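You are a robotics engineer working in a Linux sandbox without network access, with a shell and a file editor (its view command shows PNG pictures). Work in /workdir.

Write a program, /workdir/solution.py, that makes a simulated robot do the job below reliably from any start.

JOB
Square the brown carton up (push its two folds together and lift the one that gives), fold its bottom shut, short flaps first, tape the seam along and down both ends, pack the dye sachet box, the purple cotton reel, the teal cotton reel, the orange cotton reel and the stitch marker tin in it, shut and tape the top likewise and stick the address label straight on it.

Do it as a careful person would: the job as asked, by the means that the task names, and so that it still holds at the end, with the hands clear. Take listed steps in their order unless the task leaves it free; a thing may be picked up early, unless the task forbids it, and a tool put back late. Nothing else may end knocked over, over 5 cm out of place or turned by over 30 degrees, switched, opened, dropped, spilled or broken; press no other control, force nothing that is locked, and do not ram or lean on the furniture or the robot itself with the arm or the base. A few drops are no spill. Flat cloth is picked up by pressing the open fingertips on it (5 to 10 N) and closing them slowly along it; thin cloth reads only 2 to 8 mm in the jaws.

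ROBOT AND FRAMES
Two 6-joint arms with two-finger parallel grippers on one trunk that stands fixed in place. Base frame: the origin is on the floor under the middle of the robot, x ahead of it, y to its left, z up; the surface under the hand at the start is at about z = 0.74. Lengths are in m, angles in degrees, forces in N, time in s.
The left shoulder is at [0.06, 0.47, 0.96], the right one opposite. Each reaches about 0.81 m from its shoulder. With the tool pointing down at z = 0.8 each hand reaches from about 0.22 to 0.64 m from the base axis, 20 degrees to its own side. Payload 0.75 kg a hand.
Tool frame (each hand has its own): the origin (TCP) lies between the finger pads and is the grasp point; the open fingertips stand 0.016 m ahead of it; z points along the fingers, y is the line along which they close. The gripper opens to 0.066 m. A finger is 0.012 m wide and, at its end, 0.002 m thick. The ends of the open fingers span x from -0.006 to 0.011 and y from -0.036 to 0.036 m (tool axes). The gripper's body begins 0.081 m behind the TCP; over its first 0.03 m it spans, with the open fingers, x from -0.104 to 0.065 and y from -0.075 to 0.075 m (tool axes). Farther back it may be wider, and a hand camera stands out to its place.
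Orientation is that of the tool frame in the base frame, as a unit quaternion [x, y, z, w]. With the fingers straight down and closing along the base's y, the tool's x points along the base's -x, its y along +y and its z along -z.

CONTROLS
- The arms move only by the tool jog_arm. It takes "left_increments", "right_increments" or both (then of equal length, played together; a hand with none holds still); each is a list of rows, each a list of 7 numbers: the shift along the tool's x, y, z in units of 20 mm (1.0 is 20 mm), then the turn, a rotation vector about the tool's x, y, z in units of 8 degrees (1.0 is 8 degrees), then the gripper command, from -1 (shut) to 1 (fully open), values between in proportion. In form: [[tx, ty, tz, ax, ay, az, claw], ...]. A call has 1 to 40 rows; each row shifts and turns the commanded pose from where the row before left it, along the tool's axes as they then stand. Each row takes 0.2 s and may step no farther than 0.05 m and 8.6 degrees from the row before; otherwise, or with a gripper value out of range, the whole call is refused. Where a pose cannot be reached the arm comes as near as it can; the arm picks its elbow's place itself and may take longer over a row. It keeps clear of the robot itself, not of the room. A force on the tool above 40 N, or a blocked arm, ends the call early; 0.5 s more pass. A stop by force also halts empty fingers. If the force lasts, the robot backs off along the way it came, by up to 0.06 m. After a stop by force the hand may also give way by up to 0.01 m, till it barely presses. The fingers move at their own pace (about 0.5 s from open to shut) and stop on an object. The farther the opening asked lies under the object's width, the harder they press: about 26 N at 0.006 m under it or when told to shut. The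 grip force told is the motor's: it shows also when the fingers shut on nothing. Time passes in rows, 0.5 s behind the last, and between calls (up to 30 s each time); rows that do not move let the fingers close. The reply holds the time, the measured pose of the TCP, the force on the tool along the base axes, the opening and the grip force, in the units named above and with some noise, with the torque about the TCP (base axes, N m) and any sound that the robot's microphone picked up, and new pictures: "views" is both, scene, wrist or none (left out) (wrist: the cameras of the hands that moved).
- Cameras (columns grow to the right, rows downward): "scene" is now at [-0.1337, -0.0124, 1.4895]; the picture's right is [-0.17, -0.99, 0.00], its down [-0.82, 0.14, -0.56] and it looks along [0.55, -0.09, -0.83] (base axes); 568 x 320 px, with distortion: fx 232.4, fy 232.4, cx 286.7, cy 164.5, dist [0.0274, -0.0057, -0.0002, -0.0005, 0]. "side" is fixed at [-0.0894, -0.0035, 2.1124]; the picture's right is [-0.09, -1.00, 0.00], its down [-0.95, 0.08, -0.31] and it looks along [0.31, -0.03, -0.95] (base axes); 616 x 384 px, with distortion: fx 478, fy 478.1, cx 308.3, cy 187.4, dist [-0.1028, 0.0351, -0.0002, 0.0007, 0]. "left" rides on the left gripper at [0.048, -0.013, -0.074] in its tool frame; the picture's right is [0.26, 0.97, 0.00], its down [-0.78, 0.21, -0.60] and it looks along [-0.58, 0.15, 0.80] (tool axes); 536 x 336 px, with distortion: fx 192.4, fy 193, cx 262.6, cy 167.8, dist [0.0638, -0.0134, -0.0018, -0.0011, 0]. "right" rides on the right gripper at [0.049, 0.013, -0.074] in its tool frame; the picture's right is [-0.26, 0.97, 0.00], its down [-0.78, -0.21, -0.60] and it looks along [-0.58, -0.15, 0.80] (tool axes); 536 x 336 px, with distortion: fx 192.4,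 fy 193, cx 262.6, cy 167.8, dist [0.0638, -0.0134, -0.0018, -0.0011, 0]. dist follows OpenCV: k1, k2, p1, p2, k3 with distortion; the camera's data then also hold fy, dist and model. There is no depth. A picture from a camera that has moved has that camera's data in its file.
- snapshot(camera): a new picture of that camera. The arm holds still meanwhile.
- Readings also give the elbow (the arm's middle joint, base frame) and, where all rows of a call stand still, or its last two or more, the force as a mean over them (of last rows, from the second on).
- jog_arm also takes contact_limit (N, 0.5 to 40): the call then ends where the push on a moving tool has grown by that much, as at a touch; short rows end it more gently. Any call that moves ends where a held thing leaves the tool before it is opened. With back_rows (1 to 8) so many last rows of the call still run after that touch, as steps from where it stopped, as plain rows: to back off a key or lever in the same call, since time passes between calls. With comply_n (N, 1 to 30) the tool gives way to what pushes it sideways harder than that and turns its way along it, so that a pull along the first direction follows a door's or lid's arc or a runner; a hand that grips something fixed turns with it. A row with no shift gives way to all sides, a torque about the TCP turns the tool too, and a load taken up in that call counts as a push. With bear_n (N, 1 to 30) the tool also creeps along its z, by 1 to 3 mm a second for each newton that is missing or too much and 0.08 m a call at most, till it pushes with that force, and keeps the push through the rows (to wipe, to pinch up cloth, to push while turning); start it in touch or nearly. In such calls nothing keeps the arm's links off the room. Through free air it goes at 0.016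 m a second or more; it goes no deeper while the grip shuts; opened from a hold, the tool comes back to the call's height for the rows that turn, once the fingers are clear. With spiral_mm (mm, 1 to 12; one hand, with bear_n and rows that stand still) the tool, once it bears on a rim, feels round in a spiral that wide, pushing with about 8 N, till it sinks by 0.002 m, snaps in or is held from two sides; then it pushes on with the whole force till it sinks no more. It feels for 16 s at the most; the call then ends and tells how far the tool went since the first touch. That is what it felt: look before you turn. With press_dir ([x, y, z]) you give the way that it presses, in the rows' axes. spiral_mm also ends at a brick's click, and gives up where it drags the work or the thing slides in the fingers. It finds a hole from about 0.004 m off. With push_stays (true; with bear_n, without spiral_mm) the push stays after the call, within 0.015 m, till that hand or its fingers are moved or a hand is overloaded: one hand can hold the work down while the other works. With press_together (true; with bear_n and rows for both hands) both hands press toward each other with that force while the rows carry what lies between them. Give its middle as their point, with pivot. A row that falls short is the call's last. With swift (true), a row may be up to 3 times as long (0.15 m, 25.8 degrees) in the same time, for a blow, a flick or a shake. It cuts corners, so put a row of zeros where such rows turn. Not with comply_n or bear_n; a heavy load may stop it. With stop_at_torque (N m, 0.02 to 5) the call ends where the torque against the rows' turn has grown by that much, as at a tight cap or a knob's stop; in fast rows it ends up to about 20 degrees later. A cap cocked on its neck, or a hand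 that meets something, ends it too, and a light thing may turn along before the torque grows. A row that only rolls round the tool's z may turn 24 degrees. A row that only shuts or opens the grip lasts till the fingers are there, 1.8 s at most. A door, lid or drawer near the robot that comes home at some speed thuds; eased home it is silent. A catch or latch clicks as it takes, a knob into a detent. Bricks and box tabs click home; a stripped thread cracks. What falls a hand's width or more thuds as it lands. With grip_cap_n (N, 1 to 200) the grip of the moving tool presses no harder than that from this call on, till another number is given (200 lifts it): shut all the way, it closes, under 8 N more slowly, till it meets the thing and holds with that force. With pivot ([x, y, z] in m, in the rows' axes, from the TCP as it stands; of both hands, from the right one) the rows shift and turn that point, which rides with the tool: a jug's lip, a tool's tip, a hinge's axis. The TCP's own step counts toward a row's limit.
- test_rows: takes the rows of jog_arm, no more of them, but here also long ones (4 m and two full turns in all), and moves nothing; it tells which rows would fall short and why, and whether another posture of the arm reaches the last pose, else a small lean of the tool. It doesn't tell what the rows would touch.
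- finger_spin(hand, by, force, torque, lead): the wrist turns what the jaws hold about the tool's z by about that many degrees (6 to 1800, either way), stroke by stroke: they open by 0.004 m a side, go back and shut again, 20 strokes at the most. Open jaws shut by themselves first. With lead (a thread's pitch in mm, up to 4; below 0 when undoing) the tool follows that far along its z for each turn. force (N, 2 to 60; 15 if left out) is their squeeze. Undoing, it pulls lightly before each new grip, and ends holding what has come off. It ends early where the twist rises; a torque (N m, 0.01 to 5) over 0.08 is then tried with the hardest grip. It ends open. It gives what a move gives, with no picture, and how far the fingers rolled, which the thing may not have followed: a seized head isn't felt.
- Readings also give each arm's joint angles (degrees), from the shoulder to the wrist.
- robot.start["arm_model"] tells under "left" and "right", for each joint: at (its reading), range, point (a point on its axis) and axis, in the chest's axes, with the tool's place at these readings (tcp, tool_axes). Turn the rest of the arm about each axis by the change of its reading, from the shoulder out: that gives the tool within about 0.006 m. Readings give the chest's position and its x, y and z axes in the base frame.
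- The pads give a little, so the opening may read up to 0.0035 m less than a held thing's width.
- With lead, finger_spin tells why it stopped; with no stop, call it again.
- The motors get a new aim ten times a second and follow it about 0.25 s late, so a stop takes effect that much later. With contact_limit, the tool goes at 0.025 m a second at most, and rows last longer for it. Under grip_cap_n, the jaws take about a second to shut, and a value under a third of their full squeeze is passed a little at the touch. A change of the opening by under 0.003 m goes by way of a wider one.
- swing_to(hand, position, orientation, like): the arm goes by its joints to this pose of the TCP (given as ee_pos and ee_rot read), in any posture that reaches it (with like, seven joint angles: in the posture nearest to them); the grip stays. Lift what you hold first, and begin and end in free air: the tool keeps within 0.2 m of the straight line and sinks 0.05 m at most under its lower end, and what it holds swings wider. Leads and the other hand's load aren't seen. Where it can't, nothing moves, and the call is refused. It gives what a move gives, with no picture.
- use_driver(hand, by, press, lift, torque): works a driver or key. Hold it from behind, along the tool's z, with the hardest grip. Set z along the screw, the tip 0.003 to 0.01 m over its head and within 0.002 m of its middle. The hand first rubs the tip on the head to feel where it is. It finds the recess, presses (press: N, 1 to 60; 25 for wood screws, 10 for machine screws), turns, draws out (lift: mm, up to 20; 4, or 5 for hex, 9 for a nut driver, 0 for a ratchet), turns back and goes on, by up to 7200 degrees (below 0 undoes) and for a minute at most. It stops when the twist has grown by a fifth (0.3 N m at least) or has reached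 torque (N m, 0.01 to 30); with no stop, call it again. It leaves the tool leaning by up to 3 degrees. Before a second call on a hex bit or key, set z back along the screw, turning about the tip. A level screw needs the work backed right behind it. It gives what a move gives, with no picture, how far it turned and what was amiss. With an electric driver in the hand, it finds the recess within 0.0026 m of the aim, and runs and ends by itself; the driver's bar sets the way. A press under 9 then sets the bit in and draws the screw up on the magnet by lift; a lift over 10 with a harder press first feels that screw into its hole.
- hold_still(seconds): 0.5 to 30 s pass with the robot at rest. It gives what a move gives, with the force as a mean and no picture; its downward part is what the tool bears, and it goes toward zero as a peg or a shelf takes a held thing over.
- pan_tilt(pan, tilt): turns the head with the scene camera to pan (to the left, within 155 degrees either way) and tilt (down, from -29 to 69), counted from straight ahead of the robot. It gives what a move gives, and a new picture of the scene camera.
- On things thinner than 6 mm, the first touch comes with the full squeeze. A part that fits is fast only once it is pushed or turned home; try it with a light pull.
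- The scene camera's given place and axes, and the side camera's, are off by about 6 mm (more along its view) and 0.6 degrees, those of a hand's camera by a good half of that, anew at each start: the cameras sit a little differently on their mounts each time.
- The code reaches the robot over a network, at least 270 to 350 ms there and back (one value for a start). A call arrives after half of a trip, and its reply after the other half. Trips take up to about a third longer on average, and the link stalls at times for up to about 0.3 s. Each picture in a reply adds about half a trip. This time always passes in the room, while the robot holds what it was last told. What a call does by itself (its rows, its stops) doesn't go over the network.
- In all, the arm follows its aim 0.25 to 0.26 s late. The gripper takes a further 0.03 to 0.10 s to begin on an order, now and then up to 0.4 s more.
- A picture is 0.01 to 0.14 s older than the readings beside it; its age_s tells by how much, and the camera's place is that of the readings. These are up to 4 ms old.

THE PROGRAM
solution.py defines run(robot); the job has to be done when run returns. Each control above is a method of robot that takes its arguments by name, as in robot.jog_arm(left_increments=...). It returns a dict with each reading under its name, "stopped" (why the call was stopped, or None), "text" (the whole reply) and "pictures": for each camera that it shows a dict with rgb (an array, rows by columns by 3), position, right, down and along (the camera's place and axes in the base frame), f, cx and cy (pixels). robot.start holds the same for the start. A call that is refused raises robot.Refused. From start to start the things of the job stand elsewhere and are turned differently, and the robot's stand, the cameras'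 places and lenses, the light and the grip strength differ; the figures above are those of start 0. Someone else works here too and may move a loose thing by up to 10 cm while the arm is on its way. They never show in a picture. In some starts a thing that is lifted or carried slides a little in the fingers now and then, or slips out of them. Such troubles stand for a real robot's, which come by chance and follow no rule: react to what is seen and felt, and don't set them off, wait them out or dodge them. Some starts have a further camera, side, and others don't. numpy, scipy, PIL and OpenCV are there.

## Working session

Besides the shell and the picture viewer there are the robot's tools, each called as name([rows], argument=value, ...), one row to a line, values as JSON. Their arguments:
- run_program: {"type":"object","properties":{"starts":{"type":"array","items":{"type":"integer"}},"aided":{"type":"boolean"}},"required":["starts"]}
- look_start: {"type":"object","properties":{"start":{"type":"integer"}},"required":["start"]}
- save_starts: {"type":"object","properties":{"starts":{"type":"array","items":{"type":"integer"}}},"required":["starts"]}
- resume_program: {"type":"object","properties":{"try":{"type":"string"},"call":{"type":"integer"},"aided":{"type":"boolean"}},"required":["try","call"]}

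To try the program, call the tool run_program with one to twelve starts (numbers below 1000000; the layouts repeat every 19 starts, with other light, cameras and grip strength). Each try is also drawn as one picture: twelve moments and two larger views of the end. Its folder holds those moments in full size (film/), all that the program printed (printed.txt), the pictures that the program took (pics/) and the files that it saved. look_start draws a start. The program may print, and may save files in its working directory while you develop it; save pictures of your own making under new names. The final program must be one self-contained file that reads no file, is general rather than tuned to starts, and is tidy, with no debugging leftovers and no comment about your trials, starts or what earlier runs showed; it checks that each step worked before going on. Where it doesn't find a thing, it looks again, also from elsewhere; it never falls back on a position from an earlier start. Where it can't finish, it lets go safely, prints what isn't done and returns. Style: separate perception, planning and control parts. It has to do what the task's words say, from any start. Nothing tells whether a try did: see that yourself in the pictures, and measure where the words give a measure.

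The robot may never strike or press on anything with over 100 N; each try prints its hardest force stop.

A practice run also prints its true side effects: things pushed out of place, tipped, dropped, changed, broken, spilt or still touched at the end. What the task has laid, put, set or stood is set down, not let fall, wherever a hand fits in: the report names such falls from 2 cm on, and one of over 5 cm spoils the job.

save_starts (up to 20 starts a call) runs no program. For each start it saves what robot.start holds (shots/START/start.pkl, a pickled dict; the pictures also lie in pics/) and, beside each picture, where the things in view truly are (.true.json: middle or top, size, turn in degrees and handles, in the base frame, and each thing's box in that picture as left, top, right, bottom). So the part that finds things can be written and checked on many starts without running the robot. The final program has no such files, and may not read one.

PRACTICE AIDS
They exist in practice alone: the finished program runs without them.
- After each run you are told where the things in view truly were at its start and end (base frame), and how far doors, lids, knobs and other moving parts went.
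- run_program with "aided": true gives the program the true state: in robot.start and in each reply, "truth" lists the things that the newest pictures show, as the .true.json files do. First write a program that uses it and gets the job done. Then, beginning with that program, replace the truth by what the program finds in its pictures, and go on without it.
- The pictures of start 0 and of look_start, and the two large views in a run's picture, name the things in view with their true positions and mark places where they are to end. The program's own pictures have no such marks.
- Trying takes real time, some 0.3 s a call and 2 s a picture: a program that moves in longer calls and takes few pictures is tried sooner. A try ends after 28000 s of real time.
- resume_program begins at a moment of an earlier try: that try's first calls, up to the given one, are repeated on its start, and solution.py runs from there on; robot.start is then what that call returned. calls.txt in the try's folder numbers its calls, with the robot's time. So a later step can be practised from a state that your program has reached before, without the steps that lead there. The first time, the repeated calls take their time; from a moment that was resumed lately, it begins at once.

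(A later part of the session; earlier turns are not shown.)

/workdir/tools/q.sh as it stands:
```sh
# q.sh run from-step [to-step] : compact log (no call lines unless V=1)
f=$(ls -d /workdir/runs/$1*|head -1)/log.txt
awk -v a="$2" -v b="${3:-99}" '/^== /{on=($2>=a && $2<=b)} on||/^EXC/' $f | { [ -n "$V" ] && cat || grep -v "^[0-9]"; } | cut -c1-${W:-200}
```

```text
truly, at the end (base frame, m): brown carton middle [0.401, -0.038, 0.792], turned -36.0 degrees; dye sachet box middle [0.315, -0.109, 0.761], turned -126.0 degrees; brown carton inside top [0.355, -0.1, 0.748], turned -36.0 degrees; purple cotton reel middle [0.349, -0.155, 0.767], turned -44.0 degrees; teal cotton reel middle [0.38, -0.105, 0.767], turned -20.0 degrees; orange cotton reel middle [0.37, -0.055, 0.766], turned -96.0 degrees; stitch marker tin middle [0.376, -0.078, 0.801], turned 129.0 degrees; address label middle [0.374, -0.072, 0.845], turned -126.0 degrees; red tape gun middle [0.378, -0.505, 0.769], turned 9.0 degrees
truly, parts that move: brown carton left wall turns from 90 (shut) to 0 (open) degrees: 2 at the start, 2 to 135 on the way, 87.6 at the end; brown carton left bottom flap turns from 90 (shut) to 0 (open) degrees: 0 at the start, 0 to 172 on the way, 89.7 at the end; brown carton front bottom flap turns from 90 (shut) to 0 (open) degrees: 0 at the start, -0.1 to 90.7 on the way, 90.1 at the end; brown carton left top flap turns from 90 (shut) to 0 (open) degrees: 0 at the start, 0 to 172 on the way, 104.1 at the end; brown carton front top flap turns from 90 (shut) to 0 (open) degrees: 0 at the start, -75.9 to 90.7 on the way, 90.7 at the end; brown carton back wall turns from 90 (shut) to 0 (open) degrees: 178 at the start, 45 to 178 on the way, 92.4 at the end; brown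 carton back bottom flap turns from 90 (shut) to 0 (open) degrees: 0 at the start, 0 to 90.7 on the way, 90 at the end; brown carton back top flap turns from 90 (shut) to 0 (open) degrees: 0 at the start, -75.1 to 90.7 on the way, 90.5 at the end

start 288: the program ran to its end; ended at 1240 s after 517 calls; force stops 0; side effects: none; picture: runs/118_start288/film.png
truly, at the start (base frame, m): brown carton middle [0.342, -0.245, 0.742], turned -90.0 degrees; dye sachet box middle [0.337, 0.106, 0.755], turned 144.0 degrees; brown carton inside top [0.297, -0.245, 0.818], turned -90.0 degrees; purple cotton reel middle [0.311, 0.19, 0.761], turned -174.0 degrees; teal cotton reel middle [0.237, 0.03, 0.761], turned -80.0 degrees; orange cotton reel middle [0.364, -0.047, 0.761], turned -165.0 degrees; stitch marker tin middle [0.432, -0.097, 0.753], turned 177.0 degrees; address label middle [0.462, 0.03, 0.815], turned -90.0 degrees; label feeder middle [0.488, 0.03, 0.777], turned -90.0 degrees; brown carton left wall middle [0.342, -0.21, 0.748], turned to 2.0 degrees (shut 90.0, open 0.0); brown carton left bottom flap middle [0.257, -0.21, 0.748], turned to 0.0 degrees (shut 90.0, open 0.0); brown carton front bottom flap middle [0.253, -0.245, 0.742], turned to 0.0 degrees (shut 90.0, open 0.0); brown carton left top flap middle [0.427, -0.21, 0.748], turned to 0.0 degrees (shut 90.0, open 0.0); brown carton front top flap middle [0.431, -0.245, 0.742], turned to 0.0 degrees (shut 90.0, open 0.0); brown carton back wall middle [0.342, -0.395, 0.751], turned to 178.0 degrees (shut 90.0, open 0.0); brown carton back bottom flap middle [0.253, -0.395, 0.751], turned to 0.0 degrees (shut 90.0, open 0.0)
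truly, at the end (base frame, m): brown carton middle [0.416, -0.111, 0.792], turned -35.0 degrees; dye sachet box middle [0.334, -0.184, 0.761], turned 53.0 degrees; brown carton inside top [0.372, -0.174, 0.748], turned -35.0 degrees; purple cotton reel middle [0.368, -0.225, 0.767], turned -164.0 degrees; teal cotton reel middle [0.398, -0.175, 0.766], turned 133.0 degrees; orange cotton reel middle [0.382, -0.126, 0.767], turned -31.0 degrees; stitch marker tin middle [0.392, -0.149, 0.801], turned -157.0 degrees; address label middle [0.394, -0.146, 0.845], turned -123.0 degrees; red tape gun middle [0.366, -0.639, 0.769], turned 24.0 degrees; brown carton back top flap middle [0.355, -0.209, 0.843], turned to 90.6 degrees (shut 90.0, open 0.0); brown carton back wall middle [0.333, -0.24, 0.792], turned to 92.6 degrees (shut 90.0, open 0.0)
truly, parts that move: brown carton left wall turns from 90 (shut) to 0 (open) degrees: 2 at the start, 2 to 135 on the way, 87.4 at the end; brown carton left bottom flap turns from 90 (shut) to 0 (open) degrees: 0 at the start, 0 to 172 on the way, 89.8 at the end; brown carton front bottom flap turns from 90 (shut) to 0 (open) degrees: 0 at the start, 0 to 90.7 on the way, 90.1 at the end; brown carton left top flap turns from 90 (shut) to 0 (open) degrees: 0 at the start, 0 to 172 on the way, 104.7 at the end; brown carton front top flap turns from 90 (shut) to 0 (open) degrees: 0 at the start, -74.4 to 90.7 on the way, 90.7 at the end; brown carton back wall turns from 90 (shut) to 0 (open) degrees: 178 at the start, 45 to 178 on the way, 92.6 at the end; brown carton back bottom flap turns from 90 (shut) to 0 (open) degrees: 0 at the start, 0 to 90.7 on the way, 90.1 at the end; brown carton back top flap turns from 90 (shut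) to 0 (open) degrees: 0 at the start, -76 to 90.7 on the way, 90.6 at the end

start 289: the program ran to its end; ended at 1209 s after 496 calls; force stops 0; side effects: none; picture: runs/118_start289/film.png
truly, at the start (base frame, m): brown carton middle [0.337, -0.215, 0.742], turned -73.0 degrees; dye sachet box middle [0.397, 0.239, 0.755], turned -101.0 degrees; brown carton inside top [0.294, -0.227, 0.818], turned -73.0 degrees; purple cotton reel middle [0.323, -0.002, 0.761], turned -87.0 degrees; teal cotton reel middle [0.276, 0.072, 0.761], turned -81.0 degrees; orange cotton reel middle [0.405, 0.013, 0.761], turned -78.0 degrees; stitch marker tin middle [0.485, 0.241, 0.753], turned 11.0 degrees; address label middle [0.497, 0.077, 0.815], turned -97.0 degrees; brown carton left wall middle [0.327, -0.181, 0.748], turned to 2.0 degrees (shut 90.0, open 0.0); brown carton left bottom flap middle [0.245, -0.205, 0.748], turned to 0.0 degrees (shut 90.0, open 0.0); label feeder middle [0.523, 0.073, 0.777], turned -97.0 degrees; brown carton left top flap middle [0.408, -0.157, 0.748], turned to 0.0 degrees (shut 90.0, open 0.0); brown carton front bottom flap middle [0.251, -0.24, 0.742], turned to 0.0 degrees (shut 90.0, open 0.0); brown carton front top flap middle [0.422, -0.189, 0.742], turned to 0.0 degrees (shut 90.0, open 0.0); brown carton back wall middle [0.379, -0.358, 0.751], turned to 178.0 degrees (shut 90.0, open 0.0); brown carton back bottom flap middle [0.294, -0.384, 0.751], turned to 0.0 degrees (shut 90.0, open 0.0)
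truly, at the end (base frame, m): brown carton middle [0.399, -0.045, 0.792], turned -36.0 degrees; dye sachet box middle [0.313, -0.118, 0.762], turned -123.0 degrees; brown carton inside top [0.355, -0.107, 0.748], turned -36.0 degrees; purple cotton reel middle [0.351, -0.162, 0.767], turned 180.0 degrees; teal cotton reel middle [0.382, -0.112, 0.767], turned -33.0 degrees; orange cotton reel middle [0.371, -0.06, 0.766], turned -20.0 degrees; stitch marker tin middle [0.378, -0.089, 0.801], turned 97.0 degrees; address label middle [0.377, -0.083, 0.845], turned -124.0 degrees; red tape gun middle [0.469, -0.609, 0.769], turned 0.0 degrees
truly, parts that move: brown carton left wall turns from 90 (shut) to 0 (open) degrees: 2 at the start, 2 to 135 on the way, 87.4 at the end; brown carton left bottom flap turns from 90 (shut) to 0 (open) degrees: 0 at the start, 0 to 172 on the way, 89.7 at the end; brown carton left top flap turns from 90 (shut) to 0 (open) degrees: 0 at the start, 0 to 172 on the way, 104.2 at the end; brown carton front bottom flap turns from 90 (shut) to 0 (open) degrees: 0 at the start, -1.5 to 90.9 on the way, 90.1 at the end; brown carton front top flap turns from 90 (shut) to 0 (open) degrees: 0 at the start, -69.5 to 90.7 on the way, 90.7 at the end; brown carton back wall turns from 90 (shut) to 0 (open) degrees: 178 at the start, 45 to 178 on the way, 92.6 at the end; brown carton back bottom flap turns from 90 (shut) to 0 (open) degrees: 0 at the start, 0 to 90.9 on the way, 90.1 at the end; brown carton back top flap turns from 90 (shut) to 0 (open) degrees: 0 at the start, -77.7 to 90.7 on the way, 90.7 at the end
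Trying again: stopped in row 5 (left hand): the held thing left the tool.

start 290: the program ran to its end; ended at 1269 s after 524 calls; force stops 0; side effects: none; picture: runs/118_start290/film.png
truly, at the start (base frame, m): dye sachet box middle [0.286, 0.185, 0.755], turned -95.0 degrees; brown carton inside top [0.222, -0.266, 0.818], turned -83.0 degrees; purple cotton reel middle [0.216, -0.069, 0.761], turned -74.0 degrees; teal cotton reel middle [0.415, -0.072, 0.761], turned 74.0 degrees; orange cotton reel middle [0.32, -0.032, 0.761], turned -102.0 degrees; stitch marker tin middle [0.341, 0.087, 0.753], turned 126.0 degrees; address label middle [0.45, 0.11, 0.815], turned -65.0 degrees; label feeder middle [0.473, 0.121, 0.777], turned -65.0 degrees; brown carton back wall middle [0.285, -0.409, 0.751], turned to 178.0 degrees (shut 90.0, open 0.0); brown carton back top flap middle [0.373, -0.398, 0.751], turned to 0.0 degrees (shut 90.0, open 0.0); brown carton front top flap middle [0.354, -0.249, 0.742], turned to 0.0 degrees (shut 90.0, open 0.0); brown carton left wall middle [0.261, -0.225, 0.748], turned to 2.0 degrees (shut 90.0, open 0.0); brown carton left top flap middle [0.346, -0.215, 0.748], turned to 0.0 degrees (shut 90.0, open 0.0); brown carton back bottom flap middle [0.197, -0.42, 0.751], turned to 0.0 degrees (shut 90.0, open 0.0); brown carton front bottom flap middle [0.178, -0.272, 0.742], turned to 0.0 degrees (shut 90.0, open 0.0); brown carton left bottom flap middle [0.177, -0.236, 0.748], turned to 0.0 degrees (shut 90.0, open 0.0)
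truly, at the end (base frame, m): brown carton middle [0.4, -0.11, 0.792], turned -43.0 degrees; dye sachet box middle [0.308, -0.169, 0.762], turned -135.0 degrees; brown carton inside top [0.348, -0.167, 0.748], turned -43.0 degrees; purple cotton reel middle [0.34, -0.211, 0.766], turned -57.0 degrees; teal cotton reel middle [0.374, -0.17, 0.766], turned 51.0 degrees; orange cotton reel middle [0.368, -0.117, 0.767], turned -9.0 degrees; stitch marker tin middle [0.37, -0.143, 0.801], turned 97.0 degrees; address label middle [0.373, -0.142, 0.845], turned -131.0 degrees; red tape gun middle [0.444, -0.666, 0.769], turned 17.0 degrees; brown carton back top flap middle [0.326, -0.199, 0.843], turned to 90.7 degrees (shut 90.0, open 0.0); brown carton right top flap middle [0.404, -0.221, 0.83], turned to 104.6 degrees (shut 90.0, open 0.0); brown carton back wall middle [0.301, -0.227, 0.792], turned to 92.5 degrees (shut 90.0, open 0.0); brown carton right wall middle [0.432, -0.245, 0.792], turned to 87.5 degrees (shut 90.0, open 0.0)
truly, parts that move: brown carton back wall turns from 90 (shut) to 0 (open) degrees: 178 at the start, 45 to 178 on the way, 92.5 at the end; brown carton back top flap turns from 90 (shut) to 0 (open) degrees: 0 at the start, -75.4 to 90.7 on the way, 90.7 at the end; brown carton front top flap turns from 90 (shut) to 0 (open) degrees: 0 at the start, -70.9 to 90.7 on the way, 90.7 at the end; brown carton left wall turns from 90 (shut) to 0 (open) degrees: 2 at the start, 2 to 135 on the way, 87.5 at the end; brown carton left top flap turns from 90 (shut) to 0 (open) degrees: 0 at the start, 0 to 172 on the way, 104.7 at the end; brown carton back bottom flap turns from 90 (shut) to 0 (open) degrees: 0 at the start, 0 to 90.7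 on the way, 90.1 at the end; brown carton front bottom flap turns from 90 (shut) to 0 (open) degrees: 0 at the start, 0 to 90.7 on the way, 90.1 at the end; brown carton left bottom flap turns from 90 (shut) to 0 (open) degrees: 0 at the start, 0 to 172 on the way, 89.8 at the end

start 291: the program ran to its end; ended at 1156 s after 476 calls; force stops 0; side effects: none; picture: runs/118_start291/film.png
truly, at the start (base frame, m): brown carton middle [0.299, -0.168, 0.742], turned -92.0 degrees; dye sachet box middle [0.313, 0.285, 0.755], turned -116.0 degrees; brown carton inside top [0.254, -0.166, 0.818], turned -92.0 degrees; purple cotton reel middle [0.429, 0.284, 0.761], turned -66.0 degrees; teal cotton reel middle [0.257, 0.033, 0.761], turned 114.0 degrees; orange cotton reel middle [0.341, 0.02, 0.761], turned 35.0 degrees; stitch marker tin middle [0.298, 0.162, 0.753], turned 166.0 degrees; address label middle [0.47, 0.099, 0.815], turned -81.0 degrees; brown carton left wall middle [0.3, -0.133, 0.748], turned to 2.0 degrees (shut 90.0, open 0.0); brown carton left top flap middle [0.385, -0.136, 0.748], turned to 0.0 degrees (shut 90.0, open 0.0); label feeder middle [0.496, 0.103, 0.777], turned -81.0 degrees; brown carton front top flap middle [0.387, -0.172, 0.742], turned to 0.0 degrees (shut 90.0, open 0.0); brown carton left bottom flap middle [0.215, -0.13, 0.748], turned to 0.0 degrees (shut 90.0, open 0.0); brown carton front bottom flap middle [0.21, -0.165, 0.742], turned to 0.0 degrees (shut 90.0, open 0.0); brown carton back wall middle [0.293, -0.318, 0.751], turned to 178.0 degrees (shut 90.0, open 0.0); leaflet middle [0.601, -0.2, 0.873], turned -86.0 degrees
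truly, at the end (base frame, m): brown carton middle [0.39, -0.097, 0.792], turned -43.0 degrees; dye sachet box middle [0.298, -0.16, 0.761], turned -131.0 degrees; brown carton inside top [0.338, -0.153, 0.748], turned -43.0 degrees; purple cotton reel middle [0.329, -0.204, 0.767], turned -123.0 degrees; teal cotton reel middle [0.363, -0.16, 0.767], turned 154.0 degrees; orange cotton reel middle [0.357, -0.108, 0.766], turned 133.0 degrees; stitch marker tin middle [0.358, -0.138, 0.801], turned -102.0 degrees; address label middle [0.363, -0.132, 0.845], turned -132.0 degrees; red tape gun middle [0.418, -0.589, 0.769], turned -2.0 degrees; brown carton right top flap middle [0.394, -0.207, 0.83], turned to 103.9 degrees (shut 90.0, open 0.0)
truly, parts that move: brown carton left wall turns from 90 (shut) to 0 (open) degrees: 2 at the start, 2 to 135 on the way, 87.4 at the end; brown carton left top flap turns from 90 (shut) to 0 (open) degrees: 0 at the start, 0 to 172 on the way, 103.9 at the end; brown carton front top flap turns from 90 (shut) to 0 (open) degrees: 0 at the start, -73 to 90.7 on the way, 90.7 at the end; brown carton left bottom flap turns from 90 (shut) to 0 (open) degrees: 0 at the start, 0 to 172 on the way, 89.7 at the end; brown carton front bottom flap turns from 90 (shut) to 0 (open) degrees: 0 at the start, 0 to 90.7 on the way, 90.1 at the end; brown carton back wall turns from 90 (shut) to 0 (open) degrees: 178 at the start, 45 to 178 on the way, 92.6 at the end; brown carton back top flap turns from 90 (shut) to 0 (open) degrees: 0 at the start, -75.1 to 90.7 on the way, 90.7 at the end; brown carton back bottom flap turns from 90 (shut) to 0 (open) degrees: 0 at the start, 0 to 90.8 on the way, 90 at the end

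start 292: the program ran to its end; ended at 1448 s after 583 calls; force stops 0; side effects: none; picture: runs/118_start292/film.png
truly, at the start (base frame, m): brown carton middle [0.384, -0.147, 0.742], turned -87.0 degrees; dye sachet box middle [0.479, 0.086, 0.755], turned 13.0 degrees; brown carton inside top [0.339, -0.15, 0.818], turned -87.0 degrees; purple cotton reel middle [0.435, 0.207, 0.761], turned 22.0 degrees; teal cotton reel middle [0.33, 0.345, 0.761], turned 56.0 degrees; orange cotton reel middle [0.286, 0.041, 0.761], turned -88.0 degrees; stitch marker tin middle [0.408, 0.306, 0.753], turned 84.0 degrees; address label middle [0.528, 0.201, 0.815], turned -90.0 degrees; brown carton left bottom flap middle [0.297, -0.117, 0.748], turned to 0.0 degrees (shut 90.0, open 0.0); brown carton left wall middle [0.381, -0.112, 0.748], turned to 2.0 degrees (shut 90.0, open 0.0); brown carton front bottom flap middle [0.295, -0.152, 0.742], turned to 0.0 degrees (shut 90.0, open 0.0); brown carton left top flap middle [0.466, -0.107, 0.748], turned to 0.0 degrees (shut 90.0, open 0.0); label feeder middle [0.554, 0.201, 0.777], turned -90.0 degrees; brown carton front top flap middle [0.472, -0.142, 0.742], turned to 0.0 degrees (shut 90.0, open 0.0); brown carton back wall middle [0.392, -0.297, 0.751], turned to 178.0 degrees (shut 90.0, open 0.0); brown carton back bottom flap middle [0.304, -0.302, 0.751], turned to 0.0 degrees (shut 90.0, open 0.0)
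truly, at the end (base frame, m): brown carton middle [0.403, -0.044, 0.792], turned -35.0 degrees; dye sachet box middle [0.319, -0.118, 0.761], turned -126.0 degrees; brown carton inside top [0.359, -0.107, 0.748], turned -35.0 degrees; purple cotton reel middle [0.357, -0.16, 0.767], turned -102.0 degrees; teal cotton reel middle [0.387, -0.109, 0.767], turned 164.0 degrees; orange cotton reel middle [0.372, -0.055, 0.767], turned 60.0 degrees; stitch marker tin middle [0.376, -0.087, 0.801], turned -162.0 degrees; address label middle [0.378, -0.079, 0.846], turned -125.0 degrees; red tape gun middle [0.423, -0.534, 0.769], turned 13.0 degrees
truly, parts that move: brown carton left bottom flap turns from 90 (shut) to 0 (open) degrees: 0 at the start, 0 to 172 on the way, 89.7 at the end; brown carton left wall turns from 90 (shut) to 0 (open) degrees: 2 at the start, 2 to 135 on the way, 87.5 at the end; brown carton front bottom flap turns from 90 (shut) to 0 (open) degrees: 0 at the start, -0.9 to 90.7 on the way, 90.1 at the end; brown carton left top flap turns from 90 (shut) to 0 (open) degrees: 0 at the start, 0 to 172 on the way, 104.7 at the end; brown carton front top flap turns from 90 (shut) to 0 (open) degrees: 0 at the start, -76.6 to 90.7 on the way, 90.7 at the end; brown carton back wall turns from 90 (shut) to 0 (open) degrees: 178 at the start, 45 to 178 on the way, 92.5 at the end; brown carton back bottom flap turns from 90 (shut) to 0 (open) degrees: 0 at the start, 0 to 90.7 on the way, 90 at the end; brown carton back top flap turns from 90 (shut) to 0 (open) degrees: 0 at the start, -77.6 to 90.8 on the way, 90.5 at the end
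Trying again: the dye sachet box is not where it was.
Trying again: the dye sachet box is not where it was.
Trying again: stopped in row 24 (right hand): the held thing left the tool.
The tape gun has slipped from the fingers.

start 293: the program ran to its end; ended at 1138 s after 462 calls; force stops 0; side effects: none; picture: runs/118_start293/film.png
truly, at the start (base frame, m): brown carton middle [0.33, -0.031, 0.742], turned -82.0 degrees; dye sachet box middle [0.327, 0.301, 0.755], turned 46.0 degrees; brown carton inside top [0.286, -0.037, 0.818], turned -82.0 degrees; purple cotton reel middle [0.389, 0.135, 0.761], turned -165.0 degrees; teal cotton reel middle [0.306, 0.188, 0.761], turned -169.0 degrees; orange cotton reel middle [0.511, 0.022, 0.761], turned -91.0 degrees; stitch marker tin middle [0.431, 0.209, 0.753], turned -177.0 degrees; address label middle [0.579, 0.136, 0.815], turned -98.0 degrees; brown carton back wall middle [0.351, -0.179, 0.751], turned to 178.0 degrees (shut 90.0, open 0.0); brown carton left wall middle [0.326, 0.004, 0.748], turned to 2.0 degrees (shut 90.0, open 0.0); brown carton back bottom flap middle [0.263, -0.191, 0.751], turned to 0.0 degrees (shut 90.0, open 0.0); brown carton back top flap middle [0.439, -0.167, 0.751], turned to 0.0 degrees (shut 90.0, open 0.0); brown carton front bottom flap middle [0.242, -0.043, 0.742], turned to 0.0 degrees (shut 90.0, open 0.0); brown carton front top flap middle [0.418, -0.019, 0.742], turned to 0.0 degrees (shut 90.0, open 0.0); brown carton left bottom flap middle [0.242, -0.007, 0.748], turned to 0.0 degrees (shut 90.0, open 0.0); brown carton left top flap middle [0.41, 0.016, 0.748], turned to 0.0 degrees (shut 90.0, open 0.0)
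truly, at the end (base frame, m): brown carton middle [0.395, -0.043, 0.792], turned -35.0 degrees; dye sachet box middle [0.314, -0.121, 0.761], turned 57.0 degrees; brown carton inside top [0.352, -0.106, 0.748], turned -35.0 degrees; purple cotton reel middle [0.347, -0.161, 0.767], turned 146.0 degrees; teal cotton reel middle [0.378, -0.11, 0.767], turned -15.0 degrees; orange cotton reel middle [0.364, -0.06, 0.766], turned -18.0 degrees; stitch marker tin middle [0.37, -0.084, 0.801], turned -92.0 degrees; address label middle [0.37, -0.08, 0.845], turned -124.0 degrees; red tape gun middle [0.41, -0.452, 0.769], turned 15.0 degrees
truly, parts that move: brown carton back wall turns from 90 (shut) to 0 (open) degrees: 178 at the start, 45 to 178 on the way, 92.6 at the end; brown carton left wall turns from 90 (shut) to 0 (open) degrees: 2 at the start, 2 to 135 on the way, 87.4 at the end; brown carton back bottom flap turns from 90 (shut) to 0 (open) degrees: 0 at the start, 0 to 90.7 on the way, 90.1 at the end; brown carton back top flap turns from 90 (shut) to 0 (open) degrees: 0 at the start, -79.4 to 90.7 on the way, 90.5 at the end; brown carton front bottom flap turns from 90 (shut) to 0 (open) degrees: 0 at the start, -3.4 to 90.7 on the way, 90.1 at the end; brown carton front top flap turns from 90 (shut) to 0 (open) degrees: 0 at the start, -73.7 to 90.7 on the way, 90.7 at the end; brown carton left bottom flap turns from 90 (shut) to 0 (open) degrees: 0 at the start, 0 to 172 on the way, 89.7 at the end; brown carton left top flap turns from 90 (shut) to 0 (open) degrees: 0 at the start, 0 to 172 on the way, 103.7 at the end

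start 294: the program ran to its end; ended at 1453 s after 582 calls; force stops 0; side effects: none; picture: runs/118_start294/film.png
truly, at the start (base frame, m): dye sachet box middle [0.258, 0.37, 0.755], turned -95.0 degrees; brown carton inside top [0.297, -0.045, 0.818], turned -90.0 degrees; purple cotton reel middle [0.348, 0.229, 0.761], turned -4.0 degrees; teal cotton reel middle [0.403, 0.117, 0.761], turned 169.0 degrees; orange cotton reel middle [0.293, 0.116, 0.761], turned 87.0 degrees; stitch marker tin middle [0.363, 0.39, 0.753], turned 113.0 degrees; address label middle [0.462, 0.23, 0.815], turned -90.0 degrees; brown carton left bottom flap middle [0.257, -0.01, 0.748], turned to 0.0 degrees (shut 90.0, open 0.0); brown carton left wall middle [0.342, -0.01, 0.748], turned to 2.0 degrees (shut 90.0, open 0.0); brown carton front bottom flap middle [0.253, -0.045, 0.742], turned to 0.0 degrees (shut 90.0, open 0.0); brown carton left top flap middle [0.427, -0.01, 0.748], turned to 0.0 degrees (shut 90.0, open 0.0); brown carton front top flap middle [0.431, -0.045, 0.742], turned to 0.0 degrees (shut 90.0, open 0.0); label feeder middle [0.488, 0.23, 0.777], turned -90.0 degrees; brown carton back bottom flap middle [0.253, -0.195, 0.751], turned to 0.0 degrees (shut 90.0, open 0.0); brown carton back wall middle [0.342, -0.195, 0.751], turned to 178.0 degrees (shut 90.0, open 0.0); brown carton back top flap middle [0.431, -0.195, 0.751], turned to 0.0 degrees (shut 90.0, open 0.0)
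truly, at the end (base frame, m): brown carton middle [0.399, -0.037, 0.792], turned -36.0 degrees; dye sachet box middle [0.316, -0.109, 0.761], turned -126.0 degrees; purple cotton reel middle [0.347, -0.152, 0.767], turned -86.0 degrees; teal cotton reel middle [0.381, -0.101, 0.767], turned -101.0 degrees; orange cotton reel middle [0.367, -0.05, 0.767], turned -144.0 degrees; stitch marker tin middle [0.372, -0.076, 0.801], turned 121.0 degrees; address label middle [0.371, -0.074, 0.845], turned -126.0 degrees; red tape gun middle [0.379, -0.456, 0.769], turned 10.0 degrees
truly, parts that move: brown carton left bottom flap turns from 90 (shut) to 0 (open) degrees: 0 at the start, 0 to 172 on the way, 89.8 at the end; brown carton left wall turns from 90 (shut) to 0 (open) degrees: 2 at the start, 2 to 135 on the way, 87.5 at the end; brown carton front bottom flap turns from 90 (shut) to 0 (open) degrees: 0 at the start, 0 to 90.7 on the way, 90.1 at the end; brown carton left top flap turns from 90 (shut) to 0 (open) degrees: 0 at the start, 0 to 172 on the way, 103.8 at the end; brown carton front top flap turns from 90 (shut) to 0 (open) degrees: 0 at the start, -76.4 to 90.7 on the way, 90.7 at the end; brown carton back bottom flap turns from 90 (shut) to 0 (open) degrees: 0 at the start, 0 to 90.7 on the way, 90.1 at the end; brown carton back wall turns from 90 (shut) to 0 (open) degrees: 178 at the start, 45 to 178 on the way, 92.5 at the end; brown carton back top flap turns from 90 (shut) to 0 (open) degrees: 0 at the start, -75.7 to 90.7 on the way, 90.4 at the end
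Trying again: the orange cotton reel is not where it was.
Trying again: the tape does not run along the seam and down both ends.
Trying again: the tape does not run along the seam and down both ends.

start 295: the program ran to its end; ended at 1167 s after 485 calls; force stops 0; side effects: none; picture: runs/118_start295/film.png
truly, at the start (base frame, m): brown carton middle [0.392, -0.195, 0.742], turned -90.0 degrees; dye sachet box middle [0.415, 0.146, 0.755], turned -175.0 degrees; brown carton inside top [0.347, -0.195, 0.818], turned -90.0 degrees; purple cotton reel middle [0.404, 0.007, 0.761], turned 70.0 degrees; teal cotton reel middle [0.302, 0.127, 0.761], turned -179.0 degrees; orange cotton reel middle [0.474, 0.215, 0.761], turned 111.0 degrees; stitch marker tin middle [0.329, 0.013, 0.753], turned 103.0 degrees; address label middle [0.512, 0.08, 0.815], turned -90.0 degrees; label feeder middle [0.538, 0.08, 0.777], turned -90.0 degrees; brown carton left bottom flap middle [0.307, -0.16, 0.748], turned to 0.0 degrees (shut 90.0, open 0.0); brown carton front bottom flap middle [0.303, -0.195, 0.742], turned to 0.0 degrees (shut 90.0, open 0.0); brown carton left wall middle [0.392, -0.16, 0.748], turned to 2.0 degrees (shut 90.0, open 0.0); brown carton back bottom flap middle [0.303, -0.345, 0.751], turned to 0.0 degrees (shut 90.0, open 0.0); brown carton left top flap middle [0.477, -0.16, 0.748], turned to 0.0 degrees (shut 90.0, open 0.0); brown carton back wall middle [0.392, -0.345, 0.751], turned to 178.0 degrees (shut 90.0, open 0.0); brown carton front top flap middle [0.481, -0.195, 0.742], turned to 0.0 degrees (shut 90.0, open 0.0)
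truly, at the end (base frame, m): brown carton middle [0.399, -0.038, 0.792], turned -33.0 degrees; dye sachet box middle [0.319, -0.115, 0.761], turned 56.0 degrees; brown carton inside top [0.357, -0.102, 0.748], turned -33.0 degrees; purple cotton reel middle [0.355, -0.155, 0.767], turned -38.0 degrees; teal cotton reel middle [0.383, -0.105, 0.767], turned -122.0 degrees; orange cotton reel middle [0.364, -0.049, 0.767], turned -130.0 degrees; stitch marker tin middle [0.372, -0.074, 0.801], turned -5.0 degrees; address label middle [0.377, -0.076, 0.845], turned -122.0 degrees; red tape gun middle [0.42, -0.603, 0.769], turned 10.0 degrees
truly, parts that move: brown carton left bottom flap turns from 90 (shut) to 0 (open) degrees: 0 at the start, 0 to 172 on the way, 89.8 at the end; brown carton front bottom flap turns from 90 (shut) to 0 (open) degrees: 0 at the start, -1.5 to 90.7 on the way, 90.1 at the end; brown carton left wall turns from 90 (shut) to 0 (open) degrees: 2 at the start, 2 to 135 on the way, 87.4 at the end; brown carton back bottom flap turns from 90 (shut) to 0 (open) degrees: 0 at the start, 0 to 90.7 on the way, 90.1 at the end; brown carton left top flap turns from 90 (shut) to 0 (open) degrees: 0 at the start, 0 to 172 on the way, 103.8 at the end; brown carton back wall turns from 90 (shut) to 0 (open) degrees: 178 at the start, 45 to 178 on the way, 92.6 at the end; brown carton front top flap turns from 90 (shut) to 0 (open) degrees: 0 at the start, -78.8 to 90.7 on the way, 90.7 at the end; brown carton back top flap turns from 90 (shut) to 0 (open) degrees: 0 at the start, -79.8 to 90.7 on the way, 90.5 at the end
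Trying again: the teal cotton reel is not where it was.
```

```bash
cd /workdir; for r in runs/118_*; do echo "$r $(grep -E '^   tape \[' $r/log.txt | tr '\n' ' ')"; done; echo; W=150 tools/q.sh 118_start294 4 15 | grep -v "lane\|confirm in\|TEXT heard\|before \|None 0\|TRUE\|snap " | grep -v "pick\|cotton\|dye\|tin" | head -90
```

```text
runs/118_start277    tape [1. 1. 1.]    tape [1. 1. 1.] 
runs/118_start280    tape [1. 1. 1.]    tape [1. 1. 1.] 
runs/118_start286    tape [1. 1. 1.]    tape [1. 1. 1.] 
runs/118_start287    tape [1. 1. 1.]    tape [1. 1. 1.] 
runs/118_start288    tape [1. 1. 1.]    tape [1. 1. 1.] 
runs/118_start289    tape [1. 1. 1.]    tape [1. 1. 1.] 
runs/118_start290    tape [1. 1. 1.]    tape [1. 1. 1.] 
runs/118_start291    tape [1.   0.93 1.  ]    tape [1. 1. 1.] 
runs/118_start292    tape [1.   0.97 0.  ]    tape [1. 1. 1.]    tape [1. 1. 1.] 
runs/118_start293    tape [1. 1. 1.]    tape [1. 1. 1.] 
runs/118_start294    tape [1. 1. 0.]    tape [1.   0.97 0.  ]    tape [1. 1. 1.]    tape [1. 1. 0.]    tape [1.   0.98 0.  ]    tape [1. 1. 1.] 
runs/118_start295    tape [1. 1. 1.]    tape [1. 1. 1.] 

== 4 tape the bottom (call 165)
    tape gun ([0.365, -0.454], 10) 0.54
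    tape gun ([0.366, -0.455], 9) 0.39
      touch r 0.2
   >> []
      gun fit [-0.0027  0.0002 -0.0054  0.0919  0.9594  0.0822] [40, 56] 0.875
   >> []
   >> []
   >> ['rip', 'rip', 'rip', 'rip']
   >> ['rip', 'rip', 'rip', 'rip']
   >> ['rip']
   >> ['snap']
   >> []
    tape gun ([0.372, -0.453], 10) 0.51
   carton [ 0.3379 -0.1008  0.8665] -38.4 84.8 [90. 90. 90. 90.]
   tape [1. 1. 0.]
PRINT Trying again: the tape does not run along the seam and down both ends.
   @ tape:2733
   carton [ 0.3384 -0.1006  0.8665] -39.3 86.1 [90. 90. 90. 90.]
   tape [1.   0.97 0.  ]
    tape gun ([0.372, -0.453], 10) 0.62
    tape gun ([0.373, -0.452], 10) 0.39
      touch r 0.2
   >> []
      gun fit [-0.0025  0.0002 -0.0062  0.0902  1.5232  0.0822] [43, 56] 0.8787878787878788
   >> []
   >> ['rip', 'rip']
   >> ['snap', 'rip']
   >> ['rip', 'rip', 'rip', 'rip', 'rip']
   >> ['rip']
   >> []
   >> []
    tape gun ([0.377, -0.453], 10) 0.51
   carton [ 0.3374 -0.1031  0.8665] -38.4 84.8 [90. 90. 90. 90.]
   tape [1. 1. 1.]
== 5 turn the carton upright (call 276)
      slack 1.3 -1.7
   carton [ 0.3029 -0.0077  0.792 ] -90.5 93.4 [1. 1. 1. 2.]
== 6 open the top wide (call 291)
   carton [ 0.3059 -0.0066  0.792 ] -89.8 92.7 [-37.   2. -34.   2.]
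    []
    []
    []
    []
    []
   carton [ 0.3059 -0.0074  0.792 ] -89.8 92.6 [-36.   2. -35.   2.]
== 12 fold the top's short flaps (call 396)
   carton [ 0.352 -0.094  0.792] -36.1 90.7 [-38.  98. -36.  98.]
== 13 fold the top's long flaps (call 410)
   carton [ 0.3536 -0.0933  0.792 ] -36.1 91.3 [46. 98. 46. 98.]
== 14 tape the top (call 422)
    tape gun ([0.377, -0.453], 10) 0.58
    tape gun ([0.376, -0.455], 9) 0.4
      touch r 0.4
   >> []
      gun fit [-0.0071 -0.0003 -0.0051  0.0841  0.989   0.0891] [55, 48] 0.8058252427184466
   >> []
   >> []
   >> ['rip', 'rip', 'rip', 'rip']
   >> ['rip', 'rip', 'rip']
   >> ['rip', 'snap', 'rip']
   >> ['snap']
   >> []
    tape gun ([0.373, -0.454], 10) 0.53
   carton [ 0.3535 -0.0936  0.792 ] -35.6 91.4 [90. 90. 90. 90.]
   tape [1. 1. 0.]
PRINT Trying again: the tape does not run along the seam and down both ends.
   @ tape:2733
   carton [ 0.3535 -0.0937  0.792 ] -36.3 94.0 [90. 90. 90. 90.]
   tape [1.   0.98 0.  ]
    tape gun ([0.372, -0.454], 10) 0.62
    tape gun ([0.373, -0.453], 10) 0.39
      touch r 0.2
   >> []
      gun fit [-0.0072 -0.0003 -0.0048  0.092   0.5894  0.0688] [54, 43] 0.7938144329896907
   >> ['rip']
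   >> ['snap', 'rip', 'snap', 'rip', 'rip']
   >> ['rip', 'rip', 'rip', 'rip']
   >> ['rip', 'rip', 'rip']
   >> ['rip', 'snap', 'rip']
   >> ['snap']
   >> []
    tape gun ([0.376, -0.453], 10) 0.48
   carton [ 0.3564 -0.0988  0.792 ] -35.7 91.4 [90. 90. 90. 90.]
   tape [1. 1. 1.]
== 15 take the label (call 535)
   askew 0 [ 0.36 -0.1 ] True
    address label ([0.464, 0.23], 0) 0.82
```

```bash
cd /workdir && for s in 280 286 289 292; do echo "=== $s"; grep -n -B7 -A12 "PRINT Trying again: \(stopped\|the tape gun\)" runs/118_start$s/log.txt | grep -v "lane\|confirm in\|TEXT heard\|before \|None 0\|TRUE" | cut -c1-190; done; cat tools/tapes2.py
```

```text
=== 280
167-205 t493 roll:2723 jog_ | r [0.177 0.051 1.145] e[-2 -3 -2] r0.4 o0.0220
168-   >> []
169-207 t500 lay_tape:2763 jog_ | l [ 0.419 -0.008  0.987] e[3 0 4] r0.4
170-209 t512 set_down:2420 jog_ | r [ 0.384 -0.537  0.798] e[20 -8 25] r6.6 o0.0000
171-    TEXT stopped in row 18 (right hand): the force on the tool passed its limit at 40 N (the readings are from after the stop); the commanded pose is now the measured one
172-210 t514 set_down:2420 swin | l [ 0.419 -0.009  0.994] e[0 0 1] r0.2
173-211 t515 set_down:2420 swin | r [ 0.385 -0.537  0.799] e[1 0 2] r0.5 o0.0000
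174:PRINT Trying again: the tape gun is no longer in the hand.
175-   @ tape:2731 lay_tape:2764 put_back:2435
176-PRINT The tape gun has slipped from the fingers.
177-214 t528 look_at:2394 jog_ | l [0.299 0.58  1.062] e[-1  0  2] r0.3 | r [ 0.301 -0.58   1.062] e[1 0 2] r0.3
179-   carton [ 0.3624 -0.0971  0.8665] -37.4 85.8 [90. 90. 90. 90.]
180-    tape gun ([0.425, -0.526], -3) 0.74 0.32 0.7
181-220 t543 look_at:2394 jog_ | l [0.316 0.044 1.021] e[-1 -2  1] r0.2 | r [ 0.318 -0.235  1.021] e[0 3 1] r0.2
=== 286
107-151 t302 square:2562 jog_ | l [0.331 0.165 0.758] e[ 0 -1  1] r0.3 | r [ 0.316 -0.25   0.758] e[ 0 -1  1] r0.9
108-      touch l 0.3 r 0.5
109-152 t305 square:2563 jog_ | l [0.331 0.165 0.757] e[0 0 0] r0.4 F[ 1 10  9] T0.43 | r [ 0.317 -0.217  0.759] e[0 2 0] r0.2 F[ -5 -14   2] T0.12
110-153 t312 square:2564 jog_ | l [0.34  0.188 0.758] e[  11   86 -145] r53.0 F[-4  3  1] T0.40 | r [ 0.333 -0.184  0.869] e[  11 -113  -31] r12.6 F[ 4  2 -1] T0.13
111-    TEXT stopped in row 32 (right hand): the force on the tool passed its limit at 40 N (the readings are from after the stop); the commanded pose is now the measured one
112-154 t313 square:2564 swin | l [0.34  0.188 0.758] e[0 0 0] r0.0
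113-155 t314 square:2564 swin | r [ 0.333 -0.185  0.869] e[0 0 0] r0.2
114:PRINT Trying again: stopped in row 32 (right hand): the force on the tool passed its limit at 40 N (the readings are from after the stop).
115-   @ erect:2589 square:2564 move:2074
116-156 t315 let_go:2264 jog_ | l [0.34  0.188 0.758] e[0 0 0] r0.1
117-157 t318 let_go:2268 jog_ | l [0.341 0.196 0.851] e[ 1 -1  1] r0.4
118-160 t326 look_at:2394 jog_ | l [0.3   0.581 1.061] e[0 1 1] r0.3 | r [ 0.301 -0.582  1.061] e[ 1 -2  1] r0.2
123-   carton [ 0.3373 -0.0098  0.746 ] -91.5 2.3 [0. 0. 0. 0.]
125-165 t336 look_at:2394 jog_ | l [0.281 0.168 0.971] e[ 0 -1  1] r0.3 | r [ 0.279 -0.116  0.973] e[-1  2  3] r0.4
=== 289
314-353 t842 approach:2253 jog_ | r [ 0.3   -0.184  0.898] e[ 0  0 -1] r0.4 o0.0577
316-355 t847 fold_short_flaps:2609 jog_ | l [0.315 0.104 0.837] e[ 5 -4  4] r1.3 o0.0580 | r [ 0.303 -0.104  0.836] e[1 2 4] r1.5 o0.0580
317-356 t849 fold_short_flaps:2610 jog_ | l [0.312 0.107 0.834] e[ 2 -2  1] r1.1 o0.0140 | r [ 0.302 -0.107  0.834] e[-1  0  1] r0.8 o0.0112
318-    TEXT stopped in row 5 (left hand): the held thing left the tool; the commanded pose is now the measured one
319-357 t851 fold_short_flaps:2610 swin | l [0.314 0.108 0.835] e[2 1 1] r0.6 o0.0081
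320-358 t853 fold_short_flaps:2610 swin | r [ 0.302 -0.107  0.834] e[0 0 0] r0.1 o0.0107
321:PRINT Trying again: stopped in row 5 (left hand): the held thing left the tool.
322-   @ <lambda>:2216 fold_short_flaps:2610 move:2074
323-359 t854 let_go:2264 jog_ | l [0.313 0.106 0.835] e[ 2 -1  1] r0.5 o0.0499
324-360 t856 let_go:2264 jog_ | r [ 0.302 -0.107  0.834] e[0 0 1] r0.1 o0.0497
325-361 t859 let_go:2268 jog_ | l [0.308 0.106 0.931] e[-1 -1  3] r0.4 o0.0499
326-362 t861 let_go:2268 jog_ | r [ 0.299 -0.106  0.931] e[0 1 2] r0.6 o0.0497
327-365 t870 look_at:2394 jog_ | l [0.3   0.58  1.059] e[ 0  0 -1] r0.1 | r [ 0.299 -0.579  1.062] e[-1  1  2] r0.2
329-   carton [ 0.3011 -0.      0.792 ] -92.3 92.1 [-31.  98. -36.  98.]
331-371 t883 approach:2251 jog_ | l [0.318 0.182 0.952] e[ 2 -3  2] r0.7 o0.0577 | r [ 0.301 -0.185  0.949] e[ 1  0 -1] r0.2 o0.0577
332-372 t885 approach:2252 jog_ | l [0.316 0.183 0.902] e[ 0 -1  2] r0.2 o0.0577 | r [ 0.302 -0.184  0.901] e[1 1 1] r0.3 o0.0577
=== 292
184-   >> []
185-229 t549 roll:2723 jog_ | r [0.17  0.046 1.142] e[ 2 -2 -4] r0.4 o0.0237
186-   >> []
187-231 t556 lay_tape:2763 jog_ | l [ 0.409 -0.007  0.985] e[ 1 -1  2] r0.6
188-232 t561 travel:2246 jog_ | r [ 0.401 -0.5    1.028] e[41 64 97] r58.7 o0.0000
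190-    TEXT stopped in row 24 (right hand): the held thing left the tool; the commanded pose is now the measured one
191:PRINT Trying again: stopped in row 24 (right hand): the held thing left the tool.
192-   @ tape:2731 lay_tape:2764 put_back:2435
193-PRINT The tape gun has slipped from the fingers.
194-237 t575 look_at:2394 jog_ | l [0.301 0.58  1.06 ] e[1 0 0] r0.3 | r [ 0.3   -0.578  1.06 ] e[0 2 0] r0.2
196-   carton [ 0.3575 -0.0956  0.8665] -35.9 86.6 [90. 90. 90. 90.]
197-    tape gun ([0.417, -0.433], 36) 0.37 0.77 0.64
198-    tape gun ([0.419, -0.438], 39) 0.33 0.88 0.42
199-      rise (-0.132, 0, 0, 0.5) 1.5
200-      fall [ 0.41 -0.54] -50 30
201-249 t606 approach:2251 jog_ | r [ 0.308 -0.507  0.859] e[2 1 0] r0.2
202-250 t608 approach:2252 jog_ | r [ 0.306 -0.508  0.784] e[0 0 0] r0.2
203-251 t610 lay_gun_anew:2688 jog_ | r [ 0.306 -0.509  0.755] e[ 0 -1 -1] r0.2
import sys,glob,re
for d in sorted(sum((glob.glob(f'/workdir/runs/{p}*') for p in sys.argv[1:]),[])):
    L=open(d+'/log.txt').read().split('\n'); step=None; cur=[]
    for i,l in enumerate(L):
        if l.startswith('== '): step=l.split()[1]
        if 'gun fit' in l: cur=[]
        if '>>' in l:
            m=re.search(r'roller \[(.*?)\] believed \[(.*?)\] lean (-?\d+) (.*)',l)
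            if m:
                t=[int(x) for x in m.group(1).split()]; b=[int(x) for x in m.group(2).split()]
                cur.append('%4d%4d%4d/%4d%4d L%2s'%(t[0],t[1],t[2],b[0],b[2],m.group(3)))
            else: cur.append(' '*25)
        if l.startswith('   tape [') and len(cur)>=6:
            print(d.split('/')[-1].replace('start','').ljust(7),step.rjust(2),'|'.join(cur[i] for i in (1,2,3,4)),l[8:]); cur=[]
```

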